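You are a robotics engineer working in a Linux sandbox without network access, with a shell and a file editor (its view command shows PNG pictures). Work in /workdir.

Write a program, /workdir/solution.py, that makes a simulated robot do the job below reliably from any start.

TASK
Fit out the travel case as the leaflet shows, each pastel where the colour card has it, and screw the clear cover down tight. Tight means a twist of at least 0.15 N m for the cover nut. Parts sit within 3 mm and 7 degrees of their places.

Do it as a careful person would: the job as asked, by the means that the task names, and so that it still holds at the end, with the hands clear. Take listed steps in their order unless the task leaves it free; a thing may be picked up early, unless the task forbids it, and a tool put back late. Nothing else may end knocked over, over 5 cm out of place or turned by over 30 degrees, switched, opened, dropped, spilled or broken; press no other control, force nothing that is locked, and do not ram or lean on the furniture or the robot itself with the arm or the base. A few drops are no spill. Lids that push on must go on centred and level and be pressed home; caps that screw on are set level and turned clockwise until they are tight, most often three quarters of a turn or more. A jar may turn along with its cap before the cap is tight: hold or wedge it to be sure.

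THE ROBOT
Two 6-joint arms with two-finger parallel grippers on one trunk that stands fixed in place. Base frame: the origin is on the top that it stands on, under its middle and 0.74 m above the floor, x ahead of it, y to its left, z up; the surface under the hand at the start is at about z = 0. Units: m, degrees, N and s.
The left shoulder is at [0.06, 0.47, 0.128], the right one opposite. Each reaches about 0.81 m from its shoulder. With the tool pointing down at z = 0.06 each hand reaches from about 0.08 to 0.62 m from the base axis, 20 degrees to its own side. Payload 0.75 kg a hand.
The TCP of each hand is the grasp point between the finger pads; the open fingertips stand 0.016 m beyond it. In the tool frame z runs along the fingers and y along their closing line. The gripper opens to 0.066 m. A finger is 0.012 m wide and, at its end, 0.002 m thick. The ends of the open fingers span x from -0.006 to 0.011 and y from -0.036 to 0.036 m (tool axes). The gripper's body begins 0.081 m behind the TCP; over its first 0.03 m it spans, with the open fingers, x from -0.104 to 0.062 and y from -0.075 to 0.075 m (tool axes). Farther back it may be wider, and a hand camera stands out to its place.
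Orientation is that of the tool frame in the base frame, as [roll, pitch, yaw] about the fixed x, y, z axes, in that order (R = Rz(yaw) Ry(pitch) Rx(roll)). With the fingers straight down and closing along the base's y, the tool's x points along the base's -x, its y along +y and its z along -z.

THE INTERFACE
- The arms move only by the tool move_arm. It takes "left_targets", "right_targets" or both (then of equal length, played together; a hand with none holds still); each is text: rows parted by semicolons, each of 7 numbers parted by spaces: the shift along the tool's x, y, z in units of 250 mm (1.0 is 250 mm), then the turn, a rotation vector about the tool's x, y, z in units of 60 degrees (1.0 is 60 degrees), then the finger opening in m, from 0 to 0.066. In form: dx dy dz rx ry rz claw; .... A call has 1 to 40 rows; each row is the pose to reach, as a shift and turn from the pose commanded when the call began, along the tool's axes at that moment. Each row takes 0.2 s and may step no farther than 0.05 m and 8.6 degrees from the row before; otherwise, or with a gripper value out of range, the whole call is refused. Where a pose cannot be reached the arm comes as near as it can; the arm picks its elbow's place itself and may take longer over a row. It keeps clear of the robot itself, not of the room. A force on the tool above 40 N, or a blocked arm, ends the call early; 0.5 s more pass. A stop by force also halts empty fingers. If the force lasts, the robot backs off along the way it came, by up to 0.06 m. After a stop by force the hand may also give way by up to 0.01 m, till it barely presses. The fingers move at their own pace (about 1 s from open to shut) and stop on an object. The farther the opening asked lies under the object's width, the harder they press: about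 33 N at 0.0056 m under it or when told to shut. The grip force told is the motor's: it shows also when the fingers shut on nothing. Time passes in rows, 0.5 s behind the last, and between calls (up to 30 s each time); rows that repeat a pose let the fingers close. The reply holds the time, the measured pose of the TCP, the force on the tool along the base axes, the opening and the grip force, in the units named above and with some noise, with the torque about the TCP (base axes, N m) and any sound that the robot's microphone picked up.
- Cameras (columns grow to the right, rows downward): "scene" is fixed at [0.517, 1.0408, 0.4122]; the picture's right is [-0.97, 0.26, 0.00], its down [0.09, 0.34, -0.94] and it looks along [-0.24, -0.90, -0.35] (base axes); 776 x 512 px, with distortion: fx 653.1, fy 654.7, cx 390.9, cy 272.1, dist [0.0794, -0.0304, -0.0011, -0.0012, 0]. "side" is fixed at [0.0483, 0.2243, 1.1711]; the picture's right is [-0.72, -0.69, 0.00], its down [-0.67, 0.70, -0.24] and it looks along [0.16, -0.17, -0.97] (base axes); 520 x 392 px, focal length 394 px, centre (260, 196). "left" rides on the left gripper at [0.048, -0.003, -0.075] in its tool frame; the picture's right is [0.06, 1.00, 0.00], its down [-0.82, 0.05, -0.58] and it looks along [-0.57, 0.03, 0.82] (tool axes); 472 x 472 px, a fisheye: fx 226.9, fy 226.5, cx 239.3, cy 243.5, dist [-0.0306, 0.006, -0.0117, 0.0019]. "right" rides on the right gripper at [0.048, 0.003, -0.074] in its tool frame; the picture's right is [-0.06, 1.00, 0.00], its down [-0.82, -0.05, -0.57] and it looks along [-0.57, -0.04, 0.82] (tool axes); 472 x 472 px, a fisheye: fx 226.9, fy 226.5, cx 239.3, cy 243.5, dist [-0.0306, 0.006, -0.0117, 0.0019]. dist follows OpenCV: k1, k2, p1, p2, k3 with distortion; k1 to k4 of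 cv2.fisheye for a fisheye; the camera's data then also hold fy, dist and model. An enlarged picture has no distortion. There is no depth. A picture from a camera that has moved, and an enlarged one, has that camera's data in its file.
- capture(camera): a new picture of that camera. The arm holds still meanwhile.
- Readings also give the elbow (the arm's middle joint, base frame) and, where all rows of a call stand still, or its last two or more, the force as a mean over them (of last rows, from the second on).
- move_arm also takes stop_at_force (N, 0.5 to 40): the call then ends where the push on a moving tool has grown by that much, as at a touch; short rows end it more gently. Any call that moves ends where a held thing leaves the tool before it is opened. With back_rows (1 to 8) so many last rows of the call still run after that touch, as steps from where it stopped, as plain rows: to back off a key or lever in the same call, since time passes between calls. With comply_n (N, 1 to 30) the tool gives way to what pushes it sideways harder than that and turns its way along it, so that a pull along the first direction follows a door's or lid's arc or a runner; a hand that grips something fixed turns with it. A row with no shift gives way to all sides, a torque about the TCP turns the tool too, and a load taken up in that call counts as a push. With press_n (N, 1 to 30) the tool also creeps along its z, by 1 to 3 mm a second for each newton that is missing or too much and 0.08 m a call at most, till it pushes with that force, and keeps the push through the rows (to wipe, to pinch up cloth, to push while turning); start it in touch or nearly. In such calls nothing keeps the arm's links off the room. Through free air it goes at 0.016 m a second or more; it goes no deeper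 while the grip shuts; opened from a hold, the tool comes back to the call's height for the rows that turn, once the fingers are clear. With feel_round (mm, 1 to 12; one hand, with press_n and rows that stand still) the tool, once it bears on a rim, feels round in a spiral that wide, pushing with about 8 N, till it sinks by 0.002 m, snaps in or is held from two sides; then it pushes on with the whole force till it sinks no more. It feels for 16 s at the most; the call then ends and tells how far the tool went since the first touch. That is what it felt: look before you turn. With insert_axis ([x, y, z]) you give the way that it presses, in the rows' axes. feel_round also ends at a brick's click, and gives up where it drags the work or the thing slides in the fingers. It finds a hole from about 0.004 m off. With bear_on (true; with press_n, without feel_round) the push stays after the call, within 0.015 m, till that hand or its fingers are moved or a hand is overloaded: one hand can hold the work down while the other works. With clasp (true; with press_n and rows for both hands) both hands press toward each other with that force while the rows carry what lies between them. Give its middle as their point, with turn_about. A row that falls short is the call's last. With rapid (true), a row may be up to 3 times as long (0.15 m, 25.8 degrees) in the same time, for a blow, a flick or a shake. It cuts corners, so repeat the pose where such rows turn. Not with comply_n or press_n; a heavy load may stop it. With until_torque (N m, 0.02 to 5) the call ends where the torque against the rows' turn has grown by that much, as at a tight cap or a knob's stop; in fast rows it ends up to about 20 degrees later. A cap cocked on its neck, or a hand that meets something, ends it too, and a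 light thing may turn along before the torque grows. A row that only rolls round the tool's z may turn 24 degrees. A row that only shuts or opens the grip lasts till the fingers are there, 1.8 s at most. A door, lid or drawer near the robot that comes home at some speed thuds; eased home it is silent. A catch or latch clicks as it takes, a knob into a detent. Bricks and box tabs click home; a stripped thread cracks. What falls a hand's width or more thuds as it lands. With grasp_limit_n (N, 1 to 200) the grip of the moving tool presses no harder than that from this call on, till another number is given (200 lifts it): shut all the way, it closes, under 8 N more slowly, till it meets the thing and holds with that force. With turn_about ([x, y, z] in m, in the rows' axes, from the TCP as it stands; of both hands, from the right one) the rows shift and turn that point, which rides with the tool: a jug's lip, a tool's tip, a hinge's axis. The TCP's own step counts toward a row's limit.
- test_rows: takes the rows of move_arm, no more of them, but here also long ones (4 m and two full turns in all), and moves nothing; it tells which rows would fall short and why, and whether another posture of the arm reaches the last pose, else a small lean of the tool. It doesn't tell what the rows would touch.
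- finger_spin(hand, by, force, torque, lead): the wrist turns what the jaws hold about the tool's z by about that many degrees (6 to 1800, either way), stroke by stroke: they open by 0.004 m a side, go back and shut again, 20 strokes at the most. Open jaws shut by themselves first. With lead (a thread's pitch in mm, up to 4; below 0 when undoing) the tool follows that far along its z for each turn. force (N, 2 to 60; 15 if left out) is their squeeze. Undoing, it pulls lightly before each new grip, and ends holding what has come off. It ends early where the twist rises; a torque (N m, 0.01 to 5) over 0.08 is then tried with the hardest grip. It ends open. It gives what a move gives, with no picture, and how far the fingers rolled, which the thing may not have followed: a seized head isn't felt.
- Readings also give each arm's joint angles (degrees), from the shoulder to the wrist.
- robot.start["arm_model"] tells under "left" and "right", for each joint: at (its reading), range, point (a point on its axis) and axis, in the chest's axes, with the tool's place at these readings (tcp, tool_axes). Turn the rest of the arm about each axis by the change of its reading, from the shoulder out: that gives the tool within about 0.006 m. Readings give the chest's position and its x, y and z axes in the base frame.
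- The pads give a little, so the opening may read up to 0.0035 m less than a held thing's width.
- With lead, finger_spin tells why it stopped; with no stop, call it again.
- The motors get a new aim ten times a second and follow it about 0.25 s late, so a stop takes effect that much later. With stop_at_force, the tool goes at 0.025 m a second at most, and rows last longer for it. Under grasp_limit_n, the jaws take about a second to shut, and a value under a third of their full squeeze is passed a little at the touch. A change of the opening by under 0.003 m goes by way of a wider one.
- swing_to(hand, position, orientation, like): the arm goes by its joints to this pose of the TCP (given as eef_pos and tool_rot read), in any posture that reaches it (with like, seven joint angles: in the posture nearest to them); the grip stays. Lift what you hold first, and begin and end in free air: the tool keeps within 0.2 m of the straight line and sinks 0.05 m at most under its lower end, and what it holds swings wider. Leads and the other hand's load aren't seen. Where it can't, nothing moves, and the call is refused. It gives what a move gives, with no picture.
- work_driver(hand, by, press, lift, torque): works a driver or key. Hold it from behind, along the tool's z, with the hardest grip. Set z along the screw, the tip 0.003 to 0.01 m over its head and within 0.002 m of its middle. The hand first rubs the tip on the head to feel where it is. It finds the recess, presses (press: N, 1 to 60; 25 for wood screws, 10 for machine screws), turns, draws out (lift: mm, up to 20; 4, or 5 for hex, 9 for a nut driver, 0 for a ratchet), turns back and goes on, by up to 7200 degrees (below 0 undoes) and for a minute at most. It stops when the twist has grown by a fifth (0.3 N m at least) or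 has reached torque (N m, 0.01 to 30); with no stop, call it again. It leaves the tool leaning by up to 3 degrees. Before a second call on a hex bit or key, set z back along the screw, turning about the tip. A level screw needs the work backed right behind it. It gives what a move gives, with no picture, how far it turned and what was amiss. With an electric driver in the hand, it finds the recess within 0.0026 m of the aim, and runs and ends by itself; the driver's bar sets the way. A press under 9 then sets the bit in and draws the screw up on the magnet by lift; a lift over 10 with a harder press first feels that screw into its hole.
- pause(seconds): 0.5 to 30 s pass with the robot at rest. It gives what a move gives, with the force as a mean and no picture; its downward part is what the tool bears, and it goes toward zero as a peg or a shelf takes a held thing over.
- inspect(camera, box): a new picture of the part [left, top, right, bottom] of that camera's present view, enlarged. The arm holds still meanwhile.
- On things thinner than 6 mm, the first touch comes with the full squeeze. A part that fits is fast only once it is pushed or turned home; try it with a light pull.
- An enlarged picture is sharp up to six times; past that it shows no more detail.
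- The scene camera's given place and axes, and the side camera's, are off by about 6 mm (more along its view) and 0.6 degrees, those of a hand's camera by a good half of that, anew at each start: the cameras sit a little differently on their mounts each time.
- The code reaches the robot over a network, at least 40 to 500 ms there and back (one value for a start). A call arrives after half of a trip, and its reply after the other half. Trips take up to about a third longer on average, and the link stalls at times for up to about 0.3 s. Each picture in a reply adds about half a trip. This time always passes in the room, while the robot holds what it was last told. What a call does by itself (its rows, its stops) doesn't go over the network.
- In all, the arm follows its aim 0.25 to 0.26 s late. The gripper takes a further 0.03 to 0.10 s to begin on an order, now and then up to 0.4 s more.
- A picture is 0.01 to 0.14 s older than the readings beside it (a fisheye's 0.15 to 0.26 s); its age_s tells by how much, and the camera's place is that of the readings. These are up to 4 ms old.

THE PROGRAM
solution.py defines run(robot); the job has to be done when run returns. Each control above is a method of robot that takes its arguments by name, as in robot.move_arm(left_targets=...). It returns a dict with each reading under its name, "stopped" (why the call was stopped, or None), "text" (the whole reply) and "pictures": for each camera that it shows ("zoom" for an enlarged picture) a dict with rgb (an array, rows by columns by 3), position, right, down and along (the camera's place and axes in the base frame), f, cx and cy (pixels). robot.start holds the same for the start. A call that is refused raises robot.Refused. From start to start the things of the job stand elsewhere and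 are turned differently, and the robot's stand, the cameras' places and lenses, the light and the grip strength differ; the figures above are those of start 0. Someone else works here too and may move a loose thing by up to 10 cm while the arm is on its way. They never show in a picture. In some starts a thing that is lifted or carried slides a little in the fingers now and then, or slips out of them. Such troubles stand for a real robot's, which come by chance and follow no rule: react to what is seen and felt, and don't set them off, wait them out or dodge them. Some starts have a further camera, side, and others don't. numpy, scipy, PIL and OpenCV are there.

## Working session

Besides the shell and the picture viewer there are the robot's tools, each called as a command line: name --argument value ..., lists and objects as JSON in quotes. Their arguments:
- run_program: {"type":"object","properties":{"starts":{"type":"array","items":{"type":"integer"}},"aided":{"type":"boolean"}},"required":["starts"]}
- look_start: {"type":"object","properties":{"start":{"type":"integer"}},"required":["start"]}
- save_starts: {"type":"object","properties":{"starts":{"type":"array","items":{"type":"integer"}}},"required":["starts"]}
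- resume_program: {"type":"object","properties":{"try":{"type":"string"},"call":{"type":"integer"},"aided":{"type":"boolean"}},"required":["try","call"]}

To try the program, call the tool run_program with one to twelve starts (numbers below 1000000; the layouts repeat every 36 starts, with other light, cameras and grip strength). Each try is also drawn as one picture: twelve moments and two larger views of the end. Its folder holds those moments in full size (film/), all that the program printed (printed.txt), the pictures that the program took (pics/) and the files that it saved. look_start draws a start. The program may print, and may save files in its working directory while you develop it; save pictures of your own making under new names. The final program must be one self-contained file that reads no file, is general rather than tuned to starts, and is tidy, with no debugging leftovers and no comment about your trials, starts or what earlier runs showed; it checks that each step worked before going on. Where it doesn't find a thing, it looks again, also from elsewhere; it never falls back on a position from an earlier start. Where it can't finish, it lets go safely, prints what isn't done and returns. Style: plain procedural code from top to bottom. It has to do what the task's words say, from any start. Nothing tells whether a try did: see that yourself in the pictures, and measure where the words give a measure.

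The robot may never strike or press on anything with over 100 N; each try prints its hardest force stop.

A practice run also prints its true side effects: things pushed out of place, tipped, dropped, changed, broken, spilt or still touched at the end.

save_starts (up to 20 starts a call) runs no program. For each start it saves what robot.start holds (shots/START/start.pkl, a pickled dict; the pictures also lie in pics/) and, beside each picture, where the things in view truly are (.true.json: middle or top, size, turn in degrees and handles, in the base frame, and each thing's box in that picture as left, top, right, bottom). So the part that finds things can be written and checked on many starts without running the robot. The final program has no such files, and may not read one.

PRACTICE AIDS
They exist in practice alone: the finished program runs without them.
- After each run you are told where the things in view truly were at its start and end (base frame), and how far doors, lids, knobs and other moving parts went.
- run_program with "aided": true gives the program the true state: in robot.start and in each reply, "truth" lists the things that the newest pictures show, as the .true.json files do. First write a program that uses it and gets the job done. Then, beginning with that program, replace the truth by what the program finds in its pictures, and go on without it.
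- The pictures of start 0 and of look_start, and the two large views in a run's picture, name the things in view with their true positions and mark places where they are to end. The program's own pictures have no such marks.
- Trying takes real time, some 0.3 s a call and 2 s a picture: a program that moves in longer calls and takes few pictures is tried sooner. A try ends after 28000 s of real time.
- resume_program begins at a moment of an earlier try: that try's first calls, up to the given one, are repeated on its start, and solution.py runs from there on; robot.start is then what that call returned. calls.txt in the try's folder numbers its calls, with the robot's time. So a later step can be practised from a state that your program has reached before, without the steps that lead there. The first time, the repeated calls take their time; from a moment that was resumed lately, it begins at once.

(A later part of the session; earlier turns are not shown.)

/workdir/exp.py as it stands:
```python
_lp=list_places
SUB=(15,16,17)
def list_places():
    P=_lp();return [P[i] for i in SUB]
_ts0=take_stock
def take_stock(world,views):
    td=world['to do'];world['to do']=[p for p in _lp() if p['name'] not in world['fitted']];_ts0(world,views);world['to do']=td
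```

run_program --starts '[1,2,4,7,10,11,12,13,14,16,26,32]' --aided true

```text
start 1: the program ran to its end; ended at 1738 s after 1032 calls; force stops 0; side effects: none; picture: runs/023_start1/film.png
truly, at the start (base frame, m): case divider middle [0.196, 0.1, 0.015], turned 0.0 degrees; case divider middle [0.23, 0.1, 0.015], turned 0.0 degrees; case divider middle [0.264, 0.1, 0.015], turned 0.0 degrees; yellow half stick middle [0.554, 0.063, 0.008], turned -18.0 degrees; orange half stick middle [0.284, -0.237, 0.012], turned -151.0 degrees; red half stick middle [0.246, -0.044, 0.008], turned 144.0 degrees; pink half stick middle [0.606, -0.327, 0.008], turned -151.0 degrees; purple half stick middle [0.102, -0.026, 0.008], turned -166.0 degrees; blue half stick middle [0.175, -0.269, 0.008], turned -122.0 degrees; teal half stick middle [0.325, -0.44, 0.008], turned -154.0 degrees; green half stick middle [0.184, -0.002, 0.008], turned 83.0 degrees; brown half stick middle [0.394, -0.123, 0.012], turned 98.0 degrees; white half stick middle [0.501, -0.237, 0.008], turned 37.0 degrees; grey half stick middle [0.402, -0.419, 0.008], turned -173.0 degrees; black half stick middle [0.296, -0.162, 0.012], turned 175.0 degrees; clear case cover middle [0.342, 0.371, 0.011], turned 0.0 degrees
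truly, at the end (base frame, m): case divider middle [0.385, 0.035, 0.018], turned 90.0 degrees; case divider middle [0.385, 0.101, 0.018], turned 90.0 degrees; case divider middle [0.386, 0.167, 0.018], turned 90.0 degrees; yellow half stick middle [0.421, 0.199, 0.018], turned 90.0 degrees; orange half stick middle [0.386, 0.2, 0.018], turned -91.0 degrees; red half stick middle [0.353, 0.201, 0.018], turned 90.0 degrees; pink half stick middle [0.419, 0.134, 0.018], turned -90.0 degrees; purple half stick middle [0.386, 0.133, 0.018], turned 90.0 degrees; blue half stick middle [0.351, 0.133, 0.018], turned -90.0 degrees; teal half stick middle [0.419, 0.068, 0.018], turned -91.0 degrees; green half stick middle [0.386, 0.067, 0.018], turned 90.0 degrees; brown half stick middle [0.352, 0.068, 0.018], turned 89.0 degrees; white half stick middle [0.418, 0.001, 0.018], turned 89.0 degrees; grey half stick middle [0.384, 0.003, 0.018], turned -90.0 degrees; black half stick middle [0.35, 0.002, 0.018], turned -90.0 degrees; clear case cover middle [0.386, 0.101, 0.041], turned 89.0 degrees
Not done: nut 2 (it failed too often).

start 2: the program ran to its end; ended at 742 s after 470 calls; force stops 0; side effects: none; picture: runs/023_start2/film.png
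truly, at the start (base frame, m): case divider middle [0.196, 0.0, 0.015], turned 0.0 degrees; case divider middle [0.23, 0.0, 0.015], turned 0.0 degrees; case divider middle [0.264, 0.0, 0.015], turned 0.0 degrees; yellow half stick middle [0.492, -0.309, 0.008], turned 21.0 degrees; orange half stick middle [0.311, -0.373, 0.012], turned 59.0 degrees; red half stick middle [0.126, -0.102, 0.008], turned 1.0 degrees; pink half stick middle [0.353, -0.494, 0.008], turned 165.0 degrees; purple half stick middle [0.261, -0.304, 0.012], turned 171.0 degrees; blue half stick middle [0.109, -0.266, 0.008], turned -2.0 degrees; teal half stick middle [0.274, -0.218, 0.012], turned 115.0 degrees; green half stick middle [0.335, -0.202, 0.012], turned -180.0 degrees; brown half stick middle [0.216, -0.492, 0.008], turned 133.0 degrees; white half stick middle [0.068, -0.097, 0.008], turned 120.0 degrees; grey half stick middle [0.563, -0.45, 0.008], turned 123.0 degrees; black half stick middle [0.492, -0.244, 0.008], turned -44.0 degrees; clear case cover middle [0.326, 0.388, 0.011], turned -169.0 degrees
truly, at the end (base frame, m): case divider middle [0.384, -0.067, 0.018], turned -90.0 degrees; case divider middle [0.384, -0.001, 0.018], turned -90.0 degrees; case divider middle [0.384, 0.065, 0.018], turned 90.0 degrees; yellow half stick middle [0.492, -0.309, 0.008], turned 21.0 degrees; orange half stick middle [0.311, -0.373, 0.012], turned 59.0 degrees; red half stick middle [0.126, -0.102, 0.008], turned 1.0 degrees; pink half stick middle [0.353, -0.494, 0.008], turned 165.0 degrees; purple half stick middle [0.261, -0.304, 0.012], turned 171.0 degrees; blue half stick middle [0.109, -0.266, 0.008], turned -2.0 degrees; teal half stick middle [0.274, -0.218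, 0.012], turned 115.0 degrees; green half stick middle [0.335, -0.202, 0.012], turned -180.0 degrees; brown half stick middle [0.216, -0.492, 0.008], turned 133.0 degrees; white half stick middle [0.068, -0.097, 0.008], turned 120.0 degrees; grey half stick middle [0.351, 0.099, 0.018], turned -90.0 degrees; black half stick middle [0.492, -0.244, 0.008], turned -44.0 degrees; clear case cover middle [0.326, 0.388, 0.011], turned -169.0 degrees
Not done: pastel 2 of bay 1 (it failed too often).

start 4: the program crashed; ended at 1498 s after 897 calls; force stops 0; side effects: case pink is still touched; picture: runs/023_start4/film.png
truly, at the start (base frame, m): case divider middle [0.146, 0.15, 0.015], turned 0.0 degrees; case divider middle [0.18, 0.15, 0.015], turned 0.0 degrees; case divider middle [0.214, 0.15, 0.015], turned 0.0 degrees; yellow half stick middle [0.14, 0.048, 0.008], turned 91.0 degrees; orange half stick middle [0.436, -0.124, 0.008], turned 1.0 degrees; red half stick middle [0.213, -0.188, 0.012], turned 85.0 degrees; pink half stick middle [0.086, -0.164, 0.008], turned 136.0 degrees; purple half stick middle [0.074, 0.033, 0.008], turned 79.0 degrees; blue half stick middle [0.588, -0.254, 0.008], turned 130.0 degrees; teal half stick middle [0.346, -0.027, 0.008], turned 0.0 degrees; green half stick middle [-0.005, 0.1, 0.008], turned -74.0 degrees; brown half stick middle [0.236, -0.353, 0.008], turned -47.0 degrees; white half stick middle [0.366, -0.348, 0.008], turned 175.0 degrees; grey half stick middle [0.173, -0.165, 0.008], turned -89.0 degrees; black half stick middle [0.221, -0.118, 0.012], turned 142.0 degrees; clear case cover middle [0.276, 0.482, 0.011], turned -2.0 degrees
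truly, at the end (base frame, m): case divider middle [0.335, 0.084, 0.018], turned 90.0 degrees; case divider middle [0.334, 0.15, 0.018], turned 90.0 degrees; case divider middle [0.335, 0.216, 0.018], turned 90.0 degrees; yellow half stick middle [0.369, 0.248, 0.018], turned 90.0 degrees; orange half stick middle [0.335, 0.249, 0.018], turned 90.0 degrees; red half stick middle [0.301, 0.25, 0.018], turned 90.0 degrees; pink half stick middle [0.108, -0.183, 0.008], turned -170.0 degrees; purple half stick middle [0.335, 0.182, 0.018], turned 90.0 degrees; blue half stick middle [0.301, 0.182, 0.018], turned 90.0 degrees; teal half stick middle [0.346, -0.027, 0.008], turned 0.0 degrees; green half stick middle [-0.005, 0.1, 0.008], turned -74.0 degrees; brown half stick middle [0.236, -0.353, 0.008], turned -47.0 degrees; white half stick middle [0.366, -0.348, 0.008], turned 175.0 degrees; grey half stick middle [0.173, -0.165, 0.008], turned -89.0 degrees; black half stick middle [0.221, -0.118, 0.012], turned 142.0 degrees; clear case cover middle [0.276, 0.482, 0.011], turned -2.0 degrees
Traceback (most recent call last):
  File "solution.py", line 1392, in run
    try: _run(Spy(robot))
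         ~~~~^^^^^^^^^^^^
  File "solution.py", line 1353, in run
    fill(world, world["to do"][0])
    ~~~~^^^^^^^^^^^^^^^^^^^^^^^^^^
  File "solution.py", line 1331, in fill
    if advance(world, place):
       ~~~~~~~^^^^^^^^^^^^^^
  File "solution.py", line 1323, in advance
    let_go(world, arm)
    ~~~~~~^^^^^^^^^^^^
  File "solution.py", line 1177, in let_go
    rise(arm)
    ~~~~^^^^^
  File "solution.py", line 249, in rise
    glide(arm, raised(tool_of(arm)))
    ~~~~~^^^^^^^^^^^^^^^^^^^^^^^^^^^
  File "solution.py", line 239, in glide
    follow(arm, straight(tool_of(arm), pose, 0.01))
    ~~~~~~^^^^^^^^^^^^^^^^^^^^^^^^^^^^^^^^^^^^^^^^^
  File "solution.py", line 234, in follow
    send(arm, commands[1:] + commands[-1:] * 2)
    ~~~~^^^^^^^^^^^^^^^^^^^^^^^^^^^^^^^^^^^^^^^
  File "solution.py", line 176, in send
    reply = note(arm, arm["robot"].move_arm(**targets, **options))
                      ~~~~~~~~~~~~~~~~~~~~~^^^^^^^^^^^^^^^^^^^^^^
  File "solution.py", line 1376, in f
    try: x=getattr(s.r,n)(**k)
           ~~~~~~~~~~~~~~^^^^^
Refused: 6.019147 is not a number from -6 to 6

start 7: the program ran to its end; ended at 1822 s after 1089 calls; force stops 0; side effects: none; picture: runs/023_start7/film.png
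truly, at the start (base frame, m): case divider middle [0.196, 0.1, 0.015], turned 0.0 degrees; case divider middle [0.23, 0.1, 0.015], turned 0.0 degrees; case divider middle [0.264, 0.1, 0.015], turned 0.0 degrees; yellow half stick middle [0.276, -0.214, 0.012], turned -25.0 degrees; orange half stick middle [0.429, -0.399, 0.008], turned -158.0 degrees; red half stick middle [0.26, -0.396, 0.008], turned 71.0 degrees; pink half stick middle [0.549, -0.072, 0.008], turned 123.0 degrees; purple half stick middle [0.191, -0.026, 0.008], turned 55.0 degrees; blue half stick middle [0.103, -0.083, 0.008], turned 169.0 degrees; teal half stick middle [0.347, -0.2, 0.012], turned -178.0 degrees; green half stick middle [0.174, -0.106, 0.008], turned -102.0 degrees; brown half stick middle [0.096, -0.214, 0.008], turned 137.0 degrees; white half stick middle [0.465, -0.098, 0.008], turned -113.0 degrees; grey half stick middle [0.145, 0.254, 0.008], turned -156.0 degrees; black half stick middle [0.54, -0.305, 0.008], turned -167.0 degrees; clear case cover middle [0.31, 0.458, 0.011], turned 119.0 degrees
truly, at the end (base frame, m): case divider middle [0.386, 0.035, 0.018], turned 90.0 degrees; case divider middle [0.386, 0.101, 0.018], turned 90.0 degrees; case divider middle [0.385, 0.167, 0.018], turned 90.0 degrees; yellow half stick middle [0.42, 0.2, 0.018], turned -90.0 degrees; orange half stick middle [0.386, 0.199, 0.018], turned -90.0 degrees; red half stick middle [0.351, 0.2, 0.018], turned 90.0 degrees; pink half stick middle [0.42, 0.134, 0.018], turned -90.0 degrees; purple half stick middle [0.386, 0.134, 0.018], turned 90.0 degrees; blue half stick middle [0.352, 0.134, 0.018], turned 90.0 degrees; teal half stick middle [0.42, 0.067, 0.018], turned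 90.0 degrees; green half stick middle [0.386, 0.067, 0.018], turned -90.0 degrees; brown half stick middle [0.352, 0.069, 0.018], turned -90.0 degrees; white half stick middle [0.42, 0.003, 0.018], turned -90.0 degrees; grey half stick middle [0.386, 0.002, 0.018], turned -90.0 degrees; black half stick middle [0.352, 0.003, 0.018], turned -91.0 degrees; clear case cover middle [0.386, 0.1, 0.041], turned 90.0 degrees
Not done: nut 2 (it failed too often).

start 10: the program ran to its end; ended at 1935 s after 1121 calls; force stops 0; side effects: none; picture: runs/023_start10/film.png
truly, at the start (base frame, m): case divider middle [0.146, 0.1, 0.015], turned 0.0 degrees; case divider middle [0.18, 0.1, 0.015], turned 0.0 degrees; case divider middle [0.214, 0.1, 0.015], turned 0.0 degrees; yellow half stick middle [0.028, -0.135, 0.008], turned -8.0 degrees; orange half stick middle [0.462, -0.126, 0.008], turned 67.0 degrees; red half stick middle [0.417, -0.318, 0.008], turned 110.0 degrees; pink half stick middle [0.246, -0.127, 0.012], turned -92.0 degrees; purple half stick middle [0.286, -0.306, 0.012], turned 92.0 degrees; blue half stick middle [0.309, -0.124, 0.012], turned 84.0 degrees; teal half stick middle [0.242, -0.194, 0.012], turned 3.0 degrees; green half stick middle [0.105, -0.282, 0.008], turned 18.0 degrees; brown half stick middle [0.456, -0.049, 0.008], turned 58.0 degrees; white half stick middle [0.186, -0.059, 0.008], turned 6.0 degrees; grey half stick middle [0.084, 0.075, 0.008], turned 71.0 degrees; black half stick middle [0.153, -0.128, 0.008], turned 46.0 degrees; clear case cover middle [0.239, 0.473, 0.011], turned -110.0 degrees
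truly, at the end (base frame, m): case divider middle [0.333, 0.035, 0.018], turned 90.0 degrees; case divider middle [0.334, 0.101, 0.018], turned 90.0 degrees; case divider middle [0.334, 0.167, 0.018], turned 90.0 degrees; yellow half stick middle [0.369, 0.2, 0.018], turned -90.0 degrees; orange half stick middle [0.335, 0.2, 0.018], turned 90.0 degrees; red half stick middle [0.301, 0.2, 0.018], turned 90.0 degrees; pink half stick middle [0.369, 0.134, 0.018], turned -89.0 degrees; purple half stick middle [0.333, 0.134, 0.018], turned -90.0 degrees; blue half stick middle [0.301, 0.134, 0.018], turned 90.0 degrees; teal half stick middle [0.368, 0.068, 0.018], turned 90.0 degrees; green half stick middle [0.333, 0.068, 0.018], turned -90.0 degrees; brown half stick middle [0.3, 0.069, 0.018], turned 90.0 degrees; white half stick middle [0.367, 0.002, 0.018], turned 90.0 degrees; grey half stick middle [0.334, 0.002, 0.018], turned 90.0 degrees; black half stick middle [0.3, 0.001, 0.018], turned 90.0 degrees; clear case cover middle [0.334, 0.1, 0.041], turned -90.0 degrees
Not done: nut 2 (it failed too often).

start 11: the program ran to its end; ended at 2374 s after 1431 calls; force stops 0; side effects: case nut0 is still touched; picture: runs/023_start11/film.png
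truly, at the start (base frame, m): case divider middle [0.196, 0.15, 0.015], turned 0.0 degrees; case divider middle [0.23, 0.15, 0.015], turned 0.0 degrees; case divider middle [0.264, 0.15, 0.015], turned 0.0 degrees; yellow half stick middle [0.245, -0.32, 0.008], turned 178.0 degrees; orange half stick middle [0.359, -0.073, 0.012], turned -123.0 degrees; red half stick middle [0.292, -0.125, 0.012], turned -74.0 degrees; pink half stick middle [0.154, -0.095, 0.008], turned 2.0 degrees; purple half stick middle [0.237, 0.0, 0.008], turned -134.0 degrees; blue half stick middle [0.515, -0.127, 0.008], turned 91.0 degrees; teal half stick middle [0.383, -0.163, 0.012], turned 176.0 degrees; green half stick middle [0.285, -0.19, 0.012], turned -111.0 degrees; brown half stick middle [0.499, -0.067, 0.008], turned -36.0 degrees; white half stick middle [0.52, 0.05, 0.008], turned -74.0 degrees; grey half stick middle [0.176, 0.013, 0.008], turned -60.0 degrees; black half stick middle [0.334, -0.332, 0.008], turned -129.0 degrees; clear case cover middle [0.302, 0.505, 0.011], turned -21.0 degrees
truly, at the end (base frame, m): case divider middle [0.386, 0.084, 0.018], turned 90.0 degrees; case divider middle [0.386, 0.15, 0.018], turned 90.0 degrees; case divider middle [0.386, 0.216, 0.018], turned 90.0 degrees; yellow half stick middle [0.421, 0.249, 0.018], turned -90.0 degrees; orange half stick middle [0.386, 0.25, 0.018], turned -90.0 degrees; red half stick middle [0.353, 0.248, 0.018], turned -90.0 degrees; pink half stick middle [0.421, 0.182, 0.018], turned 90.0 degrees; purple half stick middle [0.386, 0.182, 0.018], turned -90.0 degrees; blue half stick middle [0.353, 0.182, 0.018], turned 90.0 degrees; teal half stick middle [0.42, 0.117, 0.018], turned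 -90.0 degrees; green half stick middle [0.386, 0.117, 0.018], turned -90.0 degrees; brown half stick middle [0.352, 0.117, 0.018], turned 90.0 degrees; white half stick middle [0.42, 0.05, 0.018], turned -90.0 degrees; grey half stick middle [0.386, 0.052, 0.018], turned -90.0 degrees; black half stick middle [0.352, 0.052, 0.018], turned -90.0 degrees; clear case cover middle [0.386, 0.15, 0.041], turned -90.0 degrees
Not done: nut 1 (it failed too often).

start 12: the program ran to its end; ended at 1585 s after 896 calls; force stops 0; side effects: none; picture: runs/023_start12/film.png
truly, at the start (base frame, m): case divider middle [0.196, 0.1, 0.015], turned 0.0 degrees; case divider middle [0.23, 0.1, 0.015], turned 0.0 degrees; case divider middle [0.264, 0.1, 0.015], turned 0.0 degrees; yellow half stick middle [0.135, -0.235, 0.008], turned -141.0 degrees; orange half stick middle [0.215, -0.246, 0.008], turned 78.0 degrees; red half stick middle [0.104, -0.038, 0.008], turned -58.0 degrees; pink half stick middle [0.481, -0.248, 0.008], turned -28.0 degrees; purple half stick middle [0.208, -0.089, 0.008], turned -169.0 degrees; blue half stick middle [0.47, -0.327, 0.008], turned 41.0 degrees; teal half stick middle [0.194, -0.376, 0.008], turned 49.0 degrees; green half stick middle [0.31, -0.378, 0.008], turned 105.0 degrees; brown half stick middle [0.128, 0.065, 0.008], turned -73.0 degrees; white half stick middle [0.394, -0.407, 0.008], turned -66.0 degrees; grey half stick middle [0.486, -0.183, 0.008], turned -50.0 degrees; black half stick middle [0.137, -0.13, 0.008], turned 96.0 degrees; clear case cover middle [0.292, 0.37, 0.011], turned -175.0 degrees
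truly, at the end (base frame, m): case divider middle [0.385, 0.035, 0.018], turned 90.0 degrees; case divider middle [0.386, 0.101, 0.018], turned 90.0 degrees; case divider middle [0.385, 0.167, 0.018], turned 90.0 degrees; yellow half stick middle [0.42, 0.2, 0.018], turned -90.0 degrees; orange half stick middle [0.386, 0.2, 0.018], turned 90.0 degrees; red half stick middle [0.352, 0.2, 0.018], turned -91.0 degrees; pink half stick middle [0.42, 0.134, 0.018], turned -90.0 degrees; purple half stick middle [0.386, 0.134, 0.018], turned -90.0 degrees; blue half stick middle [0.351, 0.134, 0.018], turned 90.0 degrees; teal half stick middle [0.419, 0.067, 0.018], turned 90.0 degrees; green half stick middle [0.385, 0.067, 0.018], turned -90.0 degrees; brown half stick middle [0.351, 0.068, 0.018], turned -90.0 degrees; white half stick middle [0.419, 0.001, 0.018], turned -90.0 degrees; grey half stick middle [0.386, 0.001, 0.018], turned 90.0 degrees; black half stick middle [0.351, 0.002, 0.018], turned 90.0 degrees; clear case cover middle [0.386, 0.1, 0.041], turned -90.0 degrees

start 13: the program ran to its end; ended at 2048 s after 1059 calls; force stops 0; side effects: none; picture: runs/023_start13/film.png
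truly, at the start (base frame, m): case divider middle [0.196, 0.1, 0.015], turned 0.0 degrees; case divider middle [0.23, 0.1, 0.015], turned 0.0 degrees; case divider middle [0.264, 0.1, 0.015], turned 0.0 degrees; yellow half stick middle [0.492, -0.248, 0.008], turned -100.0 degrees; orange half stick middle [0.207, -0.149, 0.008], turned -14.0 degrees; red half stick middle [0.505, 0.025, 0.008], turned -157.0 degrees; pink half stick middle [0.335, -0.131, 0.012], turned 163.0 degrees; purple half stick middle [0.156, -0.349, 0.008], turned -156.0 degrees; blue half stick middle [0.493, -0.131, 0.008], turned -104.0 degrees; teal half stick middle [0.504, -0.392, 0.008], turned -8.0 degrees; green half stick middle [0.413, -0.305, 0.012], turned 156.0 degrees; brown half stick middle [0.434, -0.382, 0.008], turned -83.0 degrees; white half stick middle [0.099, -0.038, 0.008], turned 121.0 degrees; grey half stick middle [0.129, -0.119, 0.008], turned -28.0 degrees; black half stick middle [0.322, -0.413, 0.008], turned -11.0 degrees; clear case cover middle [0.371, 0.482, 0.011], turned -100.0 degrees
truly, at the end (base frame, m): case divider middle [0.384, 0.033, 0.018], turned 90.0 degrees; case divider middle [0.384, 0.099, 0.018], turned 90.0 degrees; case divider middle [0.384, 0.164, 0.018], turned 90.0 degrees; yellow half stick middle [0.418, 0.197, 0.018], turned -90.0 degrees; orange half stick middle [0.384, 0.198, 0.018], turned -90.0 degrees; red half stick middle [0.351, 0.197, 0.018], turned -90.0 degrees; pink half stick middle [0.418, 0.131, 0.018], turned 90.0 degrees; purple half stick middle [0.384, 0.132, 0.018], turned -90.0 degrees; blue half stick middle [0.35, 0.131, 0.018], turned -90.0 degrees; teal half stick middle [0.418, 0.067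, 0.018], turned 90.0 degrees; green half stick middle [0.384, 0.066, 0.018], turned 90.0 degrees; brown half stick middle [0.35, 0.067, 0.018], turned -90.0 degrees; white half stick middle [0.417, 0.0, 0.018], turned 90.0 degrees; grey half stick middle [0.384, 0.001, 0.018], turned -90.0 degrees; black half stick middle [0.351, 0.001, 0.018], turned 90.0 degrees; clear case cover middle [0.384, 0.098, 0.041], turned -90.0 degrees

start 14: the program ran to its end; ended at 472 s after 256 calls; force stops 0; side effects: none; picture: runs/023_start14/film.png
truly, at the start (base frame, m): case divider middle [0.196, 0.1, 0.015], turned 0.0 degrees; case divider middle [0.23, 0.1, 0.015], turned 0.0 degrees; case divider middle [0.264, 0.1, 0.015], turned 0.0 degrees; yellow half stick middle [0.365, -0.28, 0.012], turned -5.0 degrees; orange half stick middle [0.32, -0.151, 0.012], turned -127.0 degrees; red half stick middle [0.364, -0.072, 0.008], turned -1.0 degrees; pink half stick middle [0.171, -0.207, 0.008], turned 176.0 degrees; purple half stick middle [0.183, -0.321, 0.008], turned 30.0 degrees; blue half stick middle [0.113, -0.1, 0.008], turned 175.0 degrees; teal half stick middle [0.408, -0.208, 0.012], turned 25.0 degrees; green half stick middle [0.315, -0.219, 0.012], turned -165.0 degrees; brown half stick middle [0.542, -0.352, 0.008], turned -179.0 degrees; white half stick middle [0.131, 0.023, 0.008], turned -59.0 degrees; grey half stick middle [0.303, -0.312, 0.012], turned 10.0 degrees; black half stick middle [0.354, -0.393, 0.008], turned 22.0 degrees; clear case cover middle [0.388, 0.466, 0.011], turned 97.0 degrees
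truly, at the end (base frame, m): case divider middle [0.195, 0.102, 0.016], turned 0.0 degrees; case divider middle [0.23, 0.1, 0.015], turned 0.0 degrees; case divider middle [0.234, 0.106, 0.052], turned -2.0 degrees; yellow half stick middle [0.365, -0.28, 0.012], turned -5.0 degrees; orange half stick middle [0.32, -0.151, 0.012], turned -127.0 degrees; red half stick middle [0.364, -0.072, 0.008], turned -1.0 degrees; pink half stick middle [0.171, -0.207, 0.008], turned 176.0 degrees; purple half stick middle [0.183, -0.321, 0.008], turned 30.0 degrees; blue half stick middle [0.113, -0.1, 0.008], turned 175.0 degrees; teal half stick middle [0.408, -0.208, 0.012], turned 25.0 degrees; green half stick middle [0.315, -0.219, 0.012], turned -165.0 degrees; brown half stick middle [0.542, -0.352, 0.008], turned -179.0 degrees; white half stick middle [0.13, 0.023, 0.008], turned -59.0 degrees; grey half stick middle [0.303, -0.312, 0.012], turned 10.0 degrees; black half stick middle [0.354, -0.393, 0.008], turned 22.0 degrees; clear case cover middle [0.388, 0.466, 0.011], turned 97.0 degrees
Not done: divider 1 (it failed too often).

start 16: the program ran to its end; ended at 2246 s after 1380 calls; force stops 0; side effects: case nut1 is still touched; picture: runs/023_start16/film.png
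truly, at the start (base frame, m): case divider middle [0.196, 0.1, 0.015], turned 0.0 degrees; case divider middle [0.23, 0.1, 0.015], turned 0.0 degrees; case divider middle [0.264, 0.1, 0.015], turned 0.0 degrees; yellow half stick middle [0.272, -0.389, 0.008], turned -137.0 degrees; orange half stick middle [0.288, -0.131, 0.012], turned 95.0 degrees; red half stick middle [0.565, -0.359, 0.008], turned -131.0 degrees; pink half stick middle [0.513, 0.008, 0.008], turned 64.0 degrees; purple half stick middle [0.097, -0.169, 0.008], turned -114.0 degrees; blue half stick middle [0.408, -0.28, 0.012], turned 160.0 degrees; teal half stick middle [0.558, -0.298, 0.008], turned -175.0 degrees; green half stick middle [0.41, -0.227, 0.012], turned -15.0 degrees; brown half stick middle [0.513, -0.124, 0.008], turned 109.0 degrees; white half stick middle [0.079, -0.085, 0.008], turned 72.0 degrees; grey half stick middle [0.148, 0.0, 0.008], turned -169.0 degrees; black half stick middle [0.282, -0.19, 0.012], turned 10.0 degrees; clear case cover middle [0.324, 0.479, 0.011], turned 24.0 degrees
truly, at the end (base frame, m): case divider middle [0.385, 0.035, 0.018], turned 90.0 degrees; case divider middle [0.386, 0.101, 0.018], turned 90.0 degrees; case divider middle [0.386, 0.167, 0.018], turned 90.0 degrees; yellow half stick middle [0.42, 0.2, 0.018], turned -90.0 degrees; orange half stick middle [0.386, 0.199, 0.018], turned -90.0 degrees; red half stick middle [0.353, 0.199, 0.018], turned -90.0 degrees; pink half stick middle [0.419, 0.134, 0.018], turned 90.0 degrees; purple half stick middle [0.385, 0.135, 0.018], turned -91.0 degrees; blue half stick middle [0.352, 0.133, 0.018], turned 90.0 degrees; teal half stick middle [0.42, 0.068, 0.018], turned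 -90.0 degrees; green half stick middle [0.387, 0.069, 0.018], turned -90.0 degrees; brown half stick middle [0.351, 0.069, 0.018], turned 90.0 degrees; white half stick middle [0.42, 0.001, 0.018], turned 89.0 degrees; grey half stick middle [0.385, 0.001, 0.018], turned -91.0 degrees; black half stick middle [0.351, 0.001, 0.018], turned 90.0 degrees; clear case cover middle [0.386, 0.1, 0.041], turned 90.0 degrees
Not done: nut 1 (it failed too often).

start 26: the program ran to its end; ended at 1940 s after 971 calls; force stops 0; side effects: none; picture: runs/023_start26/film.png
truly, at the start (base frame, m): case divider middle [0.196, 0.15, 0.015], turned 0.0 degrees; case divider middle [0.23, 0.15, 0.015], turned 0.0 degrees; case divider middle [0.264, 0.15, 0.015], turned 0.0 degrees; yellow half stick middle [0.106, 0.059, 0.008], turned 80.0 degrees; orange half stick middle [0.157, 0.067, 0.008], turned 110.0 degrees; red half stick middle [0.236, 0.013, 0.008], turned -33.0 degrees; pink half stick middle [0.351, -0.121, 0.012], turned 149.0 degrees; purple half stick middle [0.407, -0.153, 0.012], turned 76.0 degrees; blue half stick middle [0.503, 0.01, 0.008], turned -99.0 degrees; teal half stick middle [0.507, -0.268, 0.008], turned -160.0 degrees; green half stick middle [0.209, -0.205, 0.008], turned 10.0 degrees; brown half stick middle [0.133, -0.193, 0.008], turned -107.0 degrees; white half stick middle [0.339, -0.358, 0.008], turned -113.0 degrees; grey half stick middle [0.485, -0.126, 0.008], turned -78.0 degrees; black half stick middle [0.151, -0.019, 0.008], turned -1.0 degrees; clear case cover middle [0.278, 0.46, 0.011], turned 6.0 degrees
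truly, at the end (base frame, m): case divider middle [0.386, 0.084, 0.018], turned 90.0 degrees; case divider middle [0.385, 0.15, 0.018], turned 90.0 degrees; case divider middle [0.385, 0.217, 0.018], turned 90.0 degrees; yellow half stick middle [0.419, 0.25, 0.018], turned 90.0 degrees; orange half stick middle [0.386, 0.249, 0.018], turned 91.0 degrees; red half stick middle [0.351, 0.249, 0.018], turned -90.0 degrees; pink half stick middle [0.42, 0.183, 0.018], turned 90.0 degrees; purple half stick middle [0.385, 0.184, 0.018], turned 90.0 degrees; blue half stick middle [0.351, 0.183, 0.018], turned -90.0 degrees; teal half stick middle [0.42, 0.117, 0.018], turned -89.0 degrees; green half stick middle [0.386, 0.117, 0.018], turned 90.0 degrees; brown half stick middle [0.352, 0.117, 0.018], turned 90.0 degrees; white half stick middle [0.42, 0.052, 0.018], turned 91.0 degrees; grey half stick middle [0.385, 0.051, 0.018], turned -89.0 degrees; black half stick middle [0.352, 0.05, 0.018], turned -90.0 degrees; clear case cover middle [0.385, 0.15, 0.041], turned -90.0 degrees

start 32: the program ran to its end; ended at 941 s after 653 calls; force stops 0; side effects: case divider1 is still touched; picture: runs/023_start32/film.png
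truly, at the start (base frame, m): case divider middle [0.146, 0.15, 0.015], turned 0.0 degrees; case divider middle [0.18, 0.15, 0.015], turned 0.0 degrees; case divider middle [0.214, 0.15, 0.015], turned 0.0 degrees; yellow half stick middle [0.154, 0.0, 0.008], turned -139.0 degrees; orange half stick middle [0.491, 0.057, 0.008], turned 32.0 degrees; red half stick middle [0.251, -0.248, 0.012], turned 18.0 degrees; pink half stick middle [0.316, -0.198, 0.012], turned -124.0 degrees; purple half stick middle [0.305, -0.057, 0.012], turned 0.0 degrees; blue half stick middle [0.177, -0.342, 0.008], turned 54.0 degrees; teal half stick middle [0.224, -0.195, 0.012], turned -119.0 degrees; green half stick middle [0.434, -0.197, 0.008], turned 114.0 degrees; brown half stick middle [0.446, -0.299, 0.008], turned -90.0 degrees; white half stick middle [0.211, -0.085, 0.012], turned -167.0 degrees; grey half stick middle [0.301, -0.36, 0.008], turned -176.0 degrees; black half stick middle [0.024, -0.225, 0.008], turned 137.0 degrees; clear case cover middle [0.215, 0.496, 0.011], turned -86.0 degrees
truly, at the end (base frame, m): case divider middle [0.146, 0.15, 0.015], turned 0.0 degrees; case divider middle [0.319, 0.455, 0.216], turned 90.0 degrees; case divider middle [0.333, 0.217, 0.023], turned 90.0 degrees; yellow half stick middle [0.154, 0.0, 0.008], turned -139.0 degrees; orange half stick middle [0.491, 0.057, 0.008], turned 32.0 degrees; red half stick middle [0.251, -0.248, 0.012], turned 18.0 degrees; pink half stick middle [0.316, -0.198, 0.012], turned -124.0 degrees; purple half stick middle [0.305, -0.057, 0.012], turned 0.0 degrees; blue half stick middle [0.177, -0.342, 0.008], turned 54.0 degrees; teal half stick middle [0.224, -0.195, 0.012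], turned -119.0 degrees; green half stick middle [0.434, -0.197, 0.008], turned 114.0 degrees; brown half stick middle [0.446, -0.299, 0.008], turned -90.0 degrees; white half stick middle [0.211, -0.085, 0.012], turned -167.0 degrees; grey half stick middle [0.301, -0.36, 0.008], turned -176.0 degrees; black half stick middle [0.024, -0.225, 0.008], turned 137.0 degrees; clear case cover middle [0.215, 0.496, 0.011], turned -86.0 degrees
Not done: divider 2 (it failed too often).
```

```bash
cd /workdir; for d in runs/023_*; do echo == $d; grep -E 'TROUBLE|DROPPED|SOUND|REFUSED|Error|real time|TWISTS' $d/dbg.txt | tr -s ' ' | cut -c1-190; done
```

```text
== runs/023_start1
746 TWISTS 32.9 [0.08, 0.04, 0.09] [0.12 0.2 0.26 0.3 0.35 0.33 0.25 0.25 0.27 0.16 0.16 0.23 0.32 0.49 0.54 0.23 0.05 0.17 0.33 0.33 0.14 0.07 0.12 0.03]
848 TWISTS 33.2 [0.08, 0.1, 0.09] [ 0.01 0.04 0.01 0.02 0.02 -0. 0.02 -0. -0.03 0.01 0.04 0.02 0.02 -0. 0.02 -0.01 -0.01 0.01 0.02 0.03 0.01 -0. 0.03 0.01]
901 TROUBLE stopped in row 2 (right hand): the held thing left the tool; the commanded pose is now the measured one
936 TROUBLE it is nowhere in sight
968 TROUBLE it is nowhere in sight
1000 TROUBLE it is nowhere in sight
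1032 TROUBLE it is nowhere in sight
1032 real time 1581 cpu 60
== runs/023_start10
628 TROUBLE the pastel does not go home
858 TWISTS 19.9 [0.05, 0.07, 0.06] [0.18 0.25 0.18 0.15 0.12 0.12 0.08 0.1 0.19 0.17 0.18 0.19 0.17 0.07 0.06 0.1 0.21 0.22 0.25 0.17 0.16 0.11 0.11 0.12]
958 TROUBLE stopped in row 1 (right hand): the held thing left the tool; the commanded pose is now the measured one
993 TROUBLE it is nowhere in sight
1025 TROUBLE it is nowhere in sight
1057 TROUBLE it is nowhere in sight
1089 TROUBLE it is nowhere in sight
1121 TROUBLE it is nowhere in sight
1121 real time 1772 cpu 64
== runs/023_start11
181 TROUBLE the pastel is not where it was
650 DROPPED the pastel slipped out of the fingers [513.24 51.06 61.8 ] [513.87 51.36 0.2 ] 0.0205
751 DROPPED the cover slipped out of the fingers [311.5 529.67 19.55] [292.11 504.69 0.45] 0.0
912 TROUBLE stopped in row 1 (left hand): the held thing left the tool; the commanded pose is now the measured one
1000 TROUBLE the nut does not go home
1122 TROUBLE the nut does not go home
1226 TROUBLE the nut does not go home
1332 TROUBLE the nut does not go home
1429 TROUBLE the nut does not go home
1431 real time 2117 cpu 88
== runs/023_start12
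747 TWISTS 32.8 [0.04, 0.07, 0.06] [ 0.05 0.01 0.03 0. -0.05 0.05 -0.03 -0.04 0.04 -0.01 0.09 0.01 0.03 0.01 0.08 -0.02 0. 0. -0.02 0.03 0.01 0.03 -0.01 0.06]
788 TWISTS 33.7 [0.07, 0.08, 0.08] [0.19 0.19 0.23 0.12 0.16 0.07 0.25 0.22 0.37 0.31 0.33 0.22 0.02 0.21 0.17 0.22 0.06 0.46 0.47 0.15 0.07 0.18 0.37 0.38]
890 TWISTS 32.0 [0.1, 0.04, 0.07] [ 0.07 0.13 0.19 0.23 0.28 0.24 0.34 0.26 0.36 0.32 0.19 0.23 0.21 0.25 0.36 0.46 0.18 0.11 0.17 0.33 0.63 0.2 0.11 -0.08]
896 real time 1439 cpu 56
== runs/023_start13
719 DROPPED the nut slipped out of the fingers [152.68 237.27 64.04] [150.84 239.04 -0.72] 0.0
852 TWISTS 29.4 [0.0, 0.06, 0.1] [0.03 0.07 0.08 0.22 0.23 0.27 0.33 0.34 0.28 0.11 0.21 0.14 0.08 0.18 0.25 0.27 0.27 0.21 0.14 0.13 0.08 0.21 0.34 0.35]
945 TWISTS 29.7 [0.06, 0.07, 0.05] [ 0.05 0.03 -0.01 0.03 0.05 0.04 0.01 0.05 0. 0.06 0.03 0.03 0.04 0.01 0.08 0.03 0.05 0.01 0.01 0.03 0.07 0.04 0.02 0.01]
981 TWISTS 28.8 [0.12, 0.09, 0.1] [-0.01 -0.01 0.02 -0.01 0.04 -0. -0.01 -0.04 -0.05 -0. 0.01 -0.02 -0.02 0.02 -0. 0.01 -0.03 -0.01 0.04 -0. -0.05 0.01 -0.01 0.04]
1017 TWISTS 29.5 [0.05, 0.07, 0.09] [-0.01 0.01 0.07 0. 0.04 0.01 -0.01 0. 0. 0.05 0.01 0.07 0.03 0.01 0.01 0.02 0.02 0.04 0.03 0.03 0.04 0.04 0.04 0.04]
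1053 TWISTS 28.4 [0.06, 0.09, 0.12] [0.09 0.13 0.14 0.18 0.24 0.27 0.27 0.27 0.25 0.25 0.14 0.13 0.14 0.29 0.33 0.32 0.34 0.21 0.28 0.33 0.4 0.33 0.23 0.4 ]
1059 real time 1788 cpu 56
== runs/023_start14
127 TROUBLE the divider does not go home
143 TROUBLE the fingers don't get around the divider
146 TROUBLE the divider is not where it was
182 TROUBLE the divider is not where it was
218 TROUBLE the divider is not where it was
254 TROUBLE the divider is not where it was
256 real time 448 cpu 56
== runs/023_start16
196 TROUBLE the divider does not go home
884 TROUBLE stopped in row 1 (left hand): the held thing left the tool; the commanded pose is now the measured one
978 TROUBLE the nut does not go home
1066 TROUBLE the nut does not go home
1181 TROUBLE the nut does not go home
1283 TROUBLE the nut does not go home
1378 TROUBLE the nut does not go home
1380 real time 1931 cpu 68
== runs/023_start2
310 TROUBLE it is nowhere in sight
342 TROUBLE it is nowhere in sight
374 TROUBLE it is nowhere in sight
406 TROUBLE it is nowhere in sight
438 TROUBLE it is nowhere in sight
470 TROUBLE it is nowhere in sight
470 real time 662 cpu 76
== runs/023_start26
480 TROUBLE the pastel does not go home
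865 TWISTS 32.8 [0.05, 0.03, 0.04] [0.2 0.17 0.2 0.26 0.28 0.37 0.37 0.37 0.29 0.25 0.23 0.13 0.15 0.26 0.35 0.31 0.33 0.23 0.2 0.17 0.11 0.28 0.43 0.38]
965 TWISTS 33.3 [0.08, 0.08, 0.06] [0.12 0.17 0.27 0.33 0.32 0.21 0.18 0.09 0.09 0.11 0.3 0.36 0.35 0.28 0.14 0.14 0.19 0.25 0.26 0.48 0.55 0.14 0.11 0.16]
971 real time 1635 cpu 56
== runs/023_start32
120 TROUBLE the divider does not go home
168 TROUBLE the divider is not where it was
301 TROUBLE the divider does not go home
312 TROUBLE the divider is not where it was
451 TROUBLE the divider does not go home
555 TROUBLE the divider does not go home
651 TROUBLE the divider does not go home
653 real time 867 cpu 60
== runs/023_start4
297 DROPPED the pastel slipped out of the fingers [ 585.18 -259.24 59.84] [ 586.1 -258.34 -2. ] 0.0205
486 TROUBLE the fingers don't get around the pastel
540 TROUBLE the fingers don't get around the pastel
675 TROUBLE stopped in row 40 (left hand): the arm was blocked; the commanded pose is now the measured one
897 REFUSED move_arm 6.019147 is not a number from -6 to 6
897 real time 1423 cpu 276
== runs/023_start7
282 TROUBLE the pastel is not where it was
416 DROPPED the pastel slipped out of the fingers [548.19 -68.89 60.5 ] [548.94 -68.29 -0.91] 0.0197
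830 TWISTS 31.8 [0.0, 0.0, 0.08] [0.24 0.26 0.24 0.24 0.2 0.2 0.07 0.12 0.34 0.43 0.34 0.3 0.28 0.22 0.2 0.28 0.21 0.31 0.48 0.55 0.19 0.15 0.11 0.43]
926 TROUBLE stopped in row 2 (right hand): the held thing left the tool; the commanded pose is now the measured one
961 TROUBLE it is nowhere in sight
993 TROUBLE it is nowhere in sight
1025 TROUBLE it is nowhere in sight
1057 TROUBLE it is nowhere in sight
1089 TROUBLE it is nowhere in sight
1089 real time 1667 cpu 74
```

```bash
cd /workdir && wc -l src/*.py && cat build.sh sd.sh ed.py
```

```text
   24 src/00_head.py
   61 src/10_geometry.py
   51 src/20_arm.py
  161 src/30_motion.py
  139 src/40_vision.py
  116 src/50_shapes.py
   93 src/55_calibration.py
  225 src/60_find.py
  151 src/70_plan.py
   71 src/75_survey.py
  152 src/80_handle.py
   92 src/90_job.py
 1336 total
#!/bin/bash
# build.sh dev [exp.py] | final
cd /workdir
join(){ for f in "$@"; do cat $f; echo; echo; done; }
if [ "$1" = final ]; then join src/*.py | grep -v '#D$' | python3 -c "import sys;print(sys.stdin.read().rstrip())" > solution.py
else (join src/*.py $2; cat dev.py) > solution.py; fi
python3 -c "import ast;ast.parse(open('/workdir/solution.py').read())" && wc -l solution.py
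#!/bin/bash
# sd.sh run from to
awk -v a=$2 -v b=$3 '$1+0>=a && $1+0<=b' /workdir/runs/$1/dbg.txt | tr -s ' ' | cut -c1-170
import re,glob
def sub(old,new):
    hits=[f for f in glob.glob('/workdir/src/*.py') if old in open(f).read()]
    assert len(hits)==1 and open(hits[0]).read().count(old)==1,(old,hits)
    s=open(hits[0]).read();open(hits[0],'w').write(s.replace(old,new))
def fn(name,new=''):
    "replace (or delete) a top-level function"
    for f in glob.glob('/workdir/src/*.py'):
        s=open(f).read();m=re.search(r'^def %s\(.*?(?=^\S|\Z)'%name,s.replace('def %s('%name,'def %s('%name),re.S|re.M)
        if m:
            tail='\n\n\n' if m.end()<len(s) else '\n'
            out=s[:m.start()]+(new.strip('\n')+tail if new else '')+s[m.end():]
            open(f,'w').write(out.rstrip('\n')+'\n');return
    raise KeyError(name)
```

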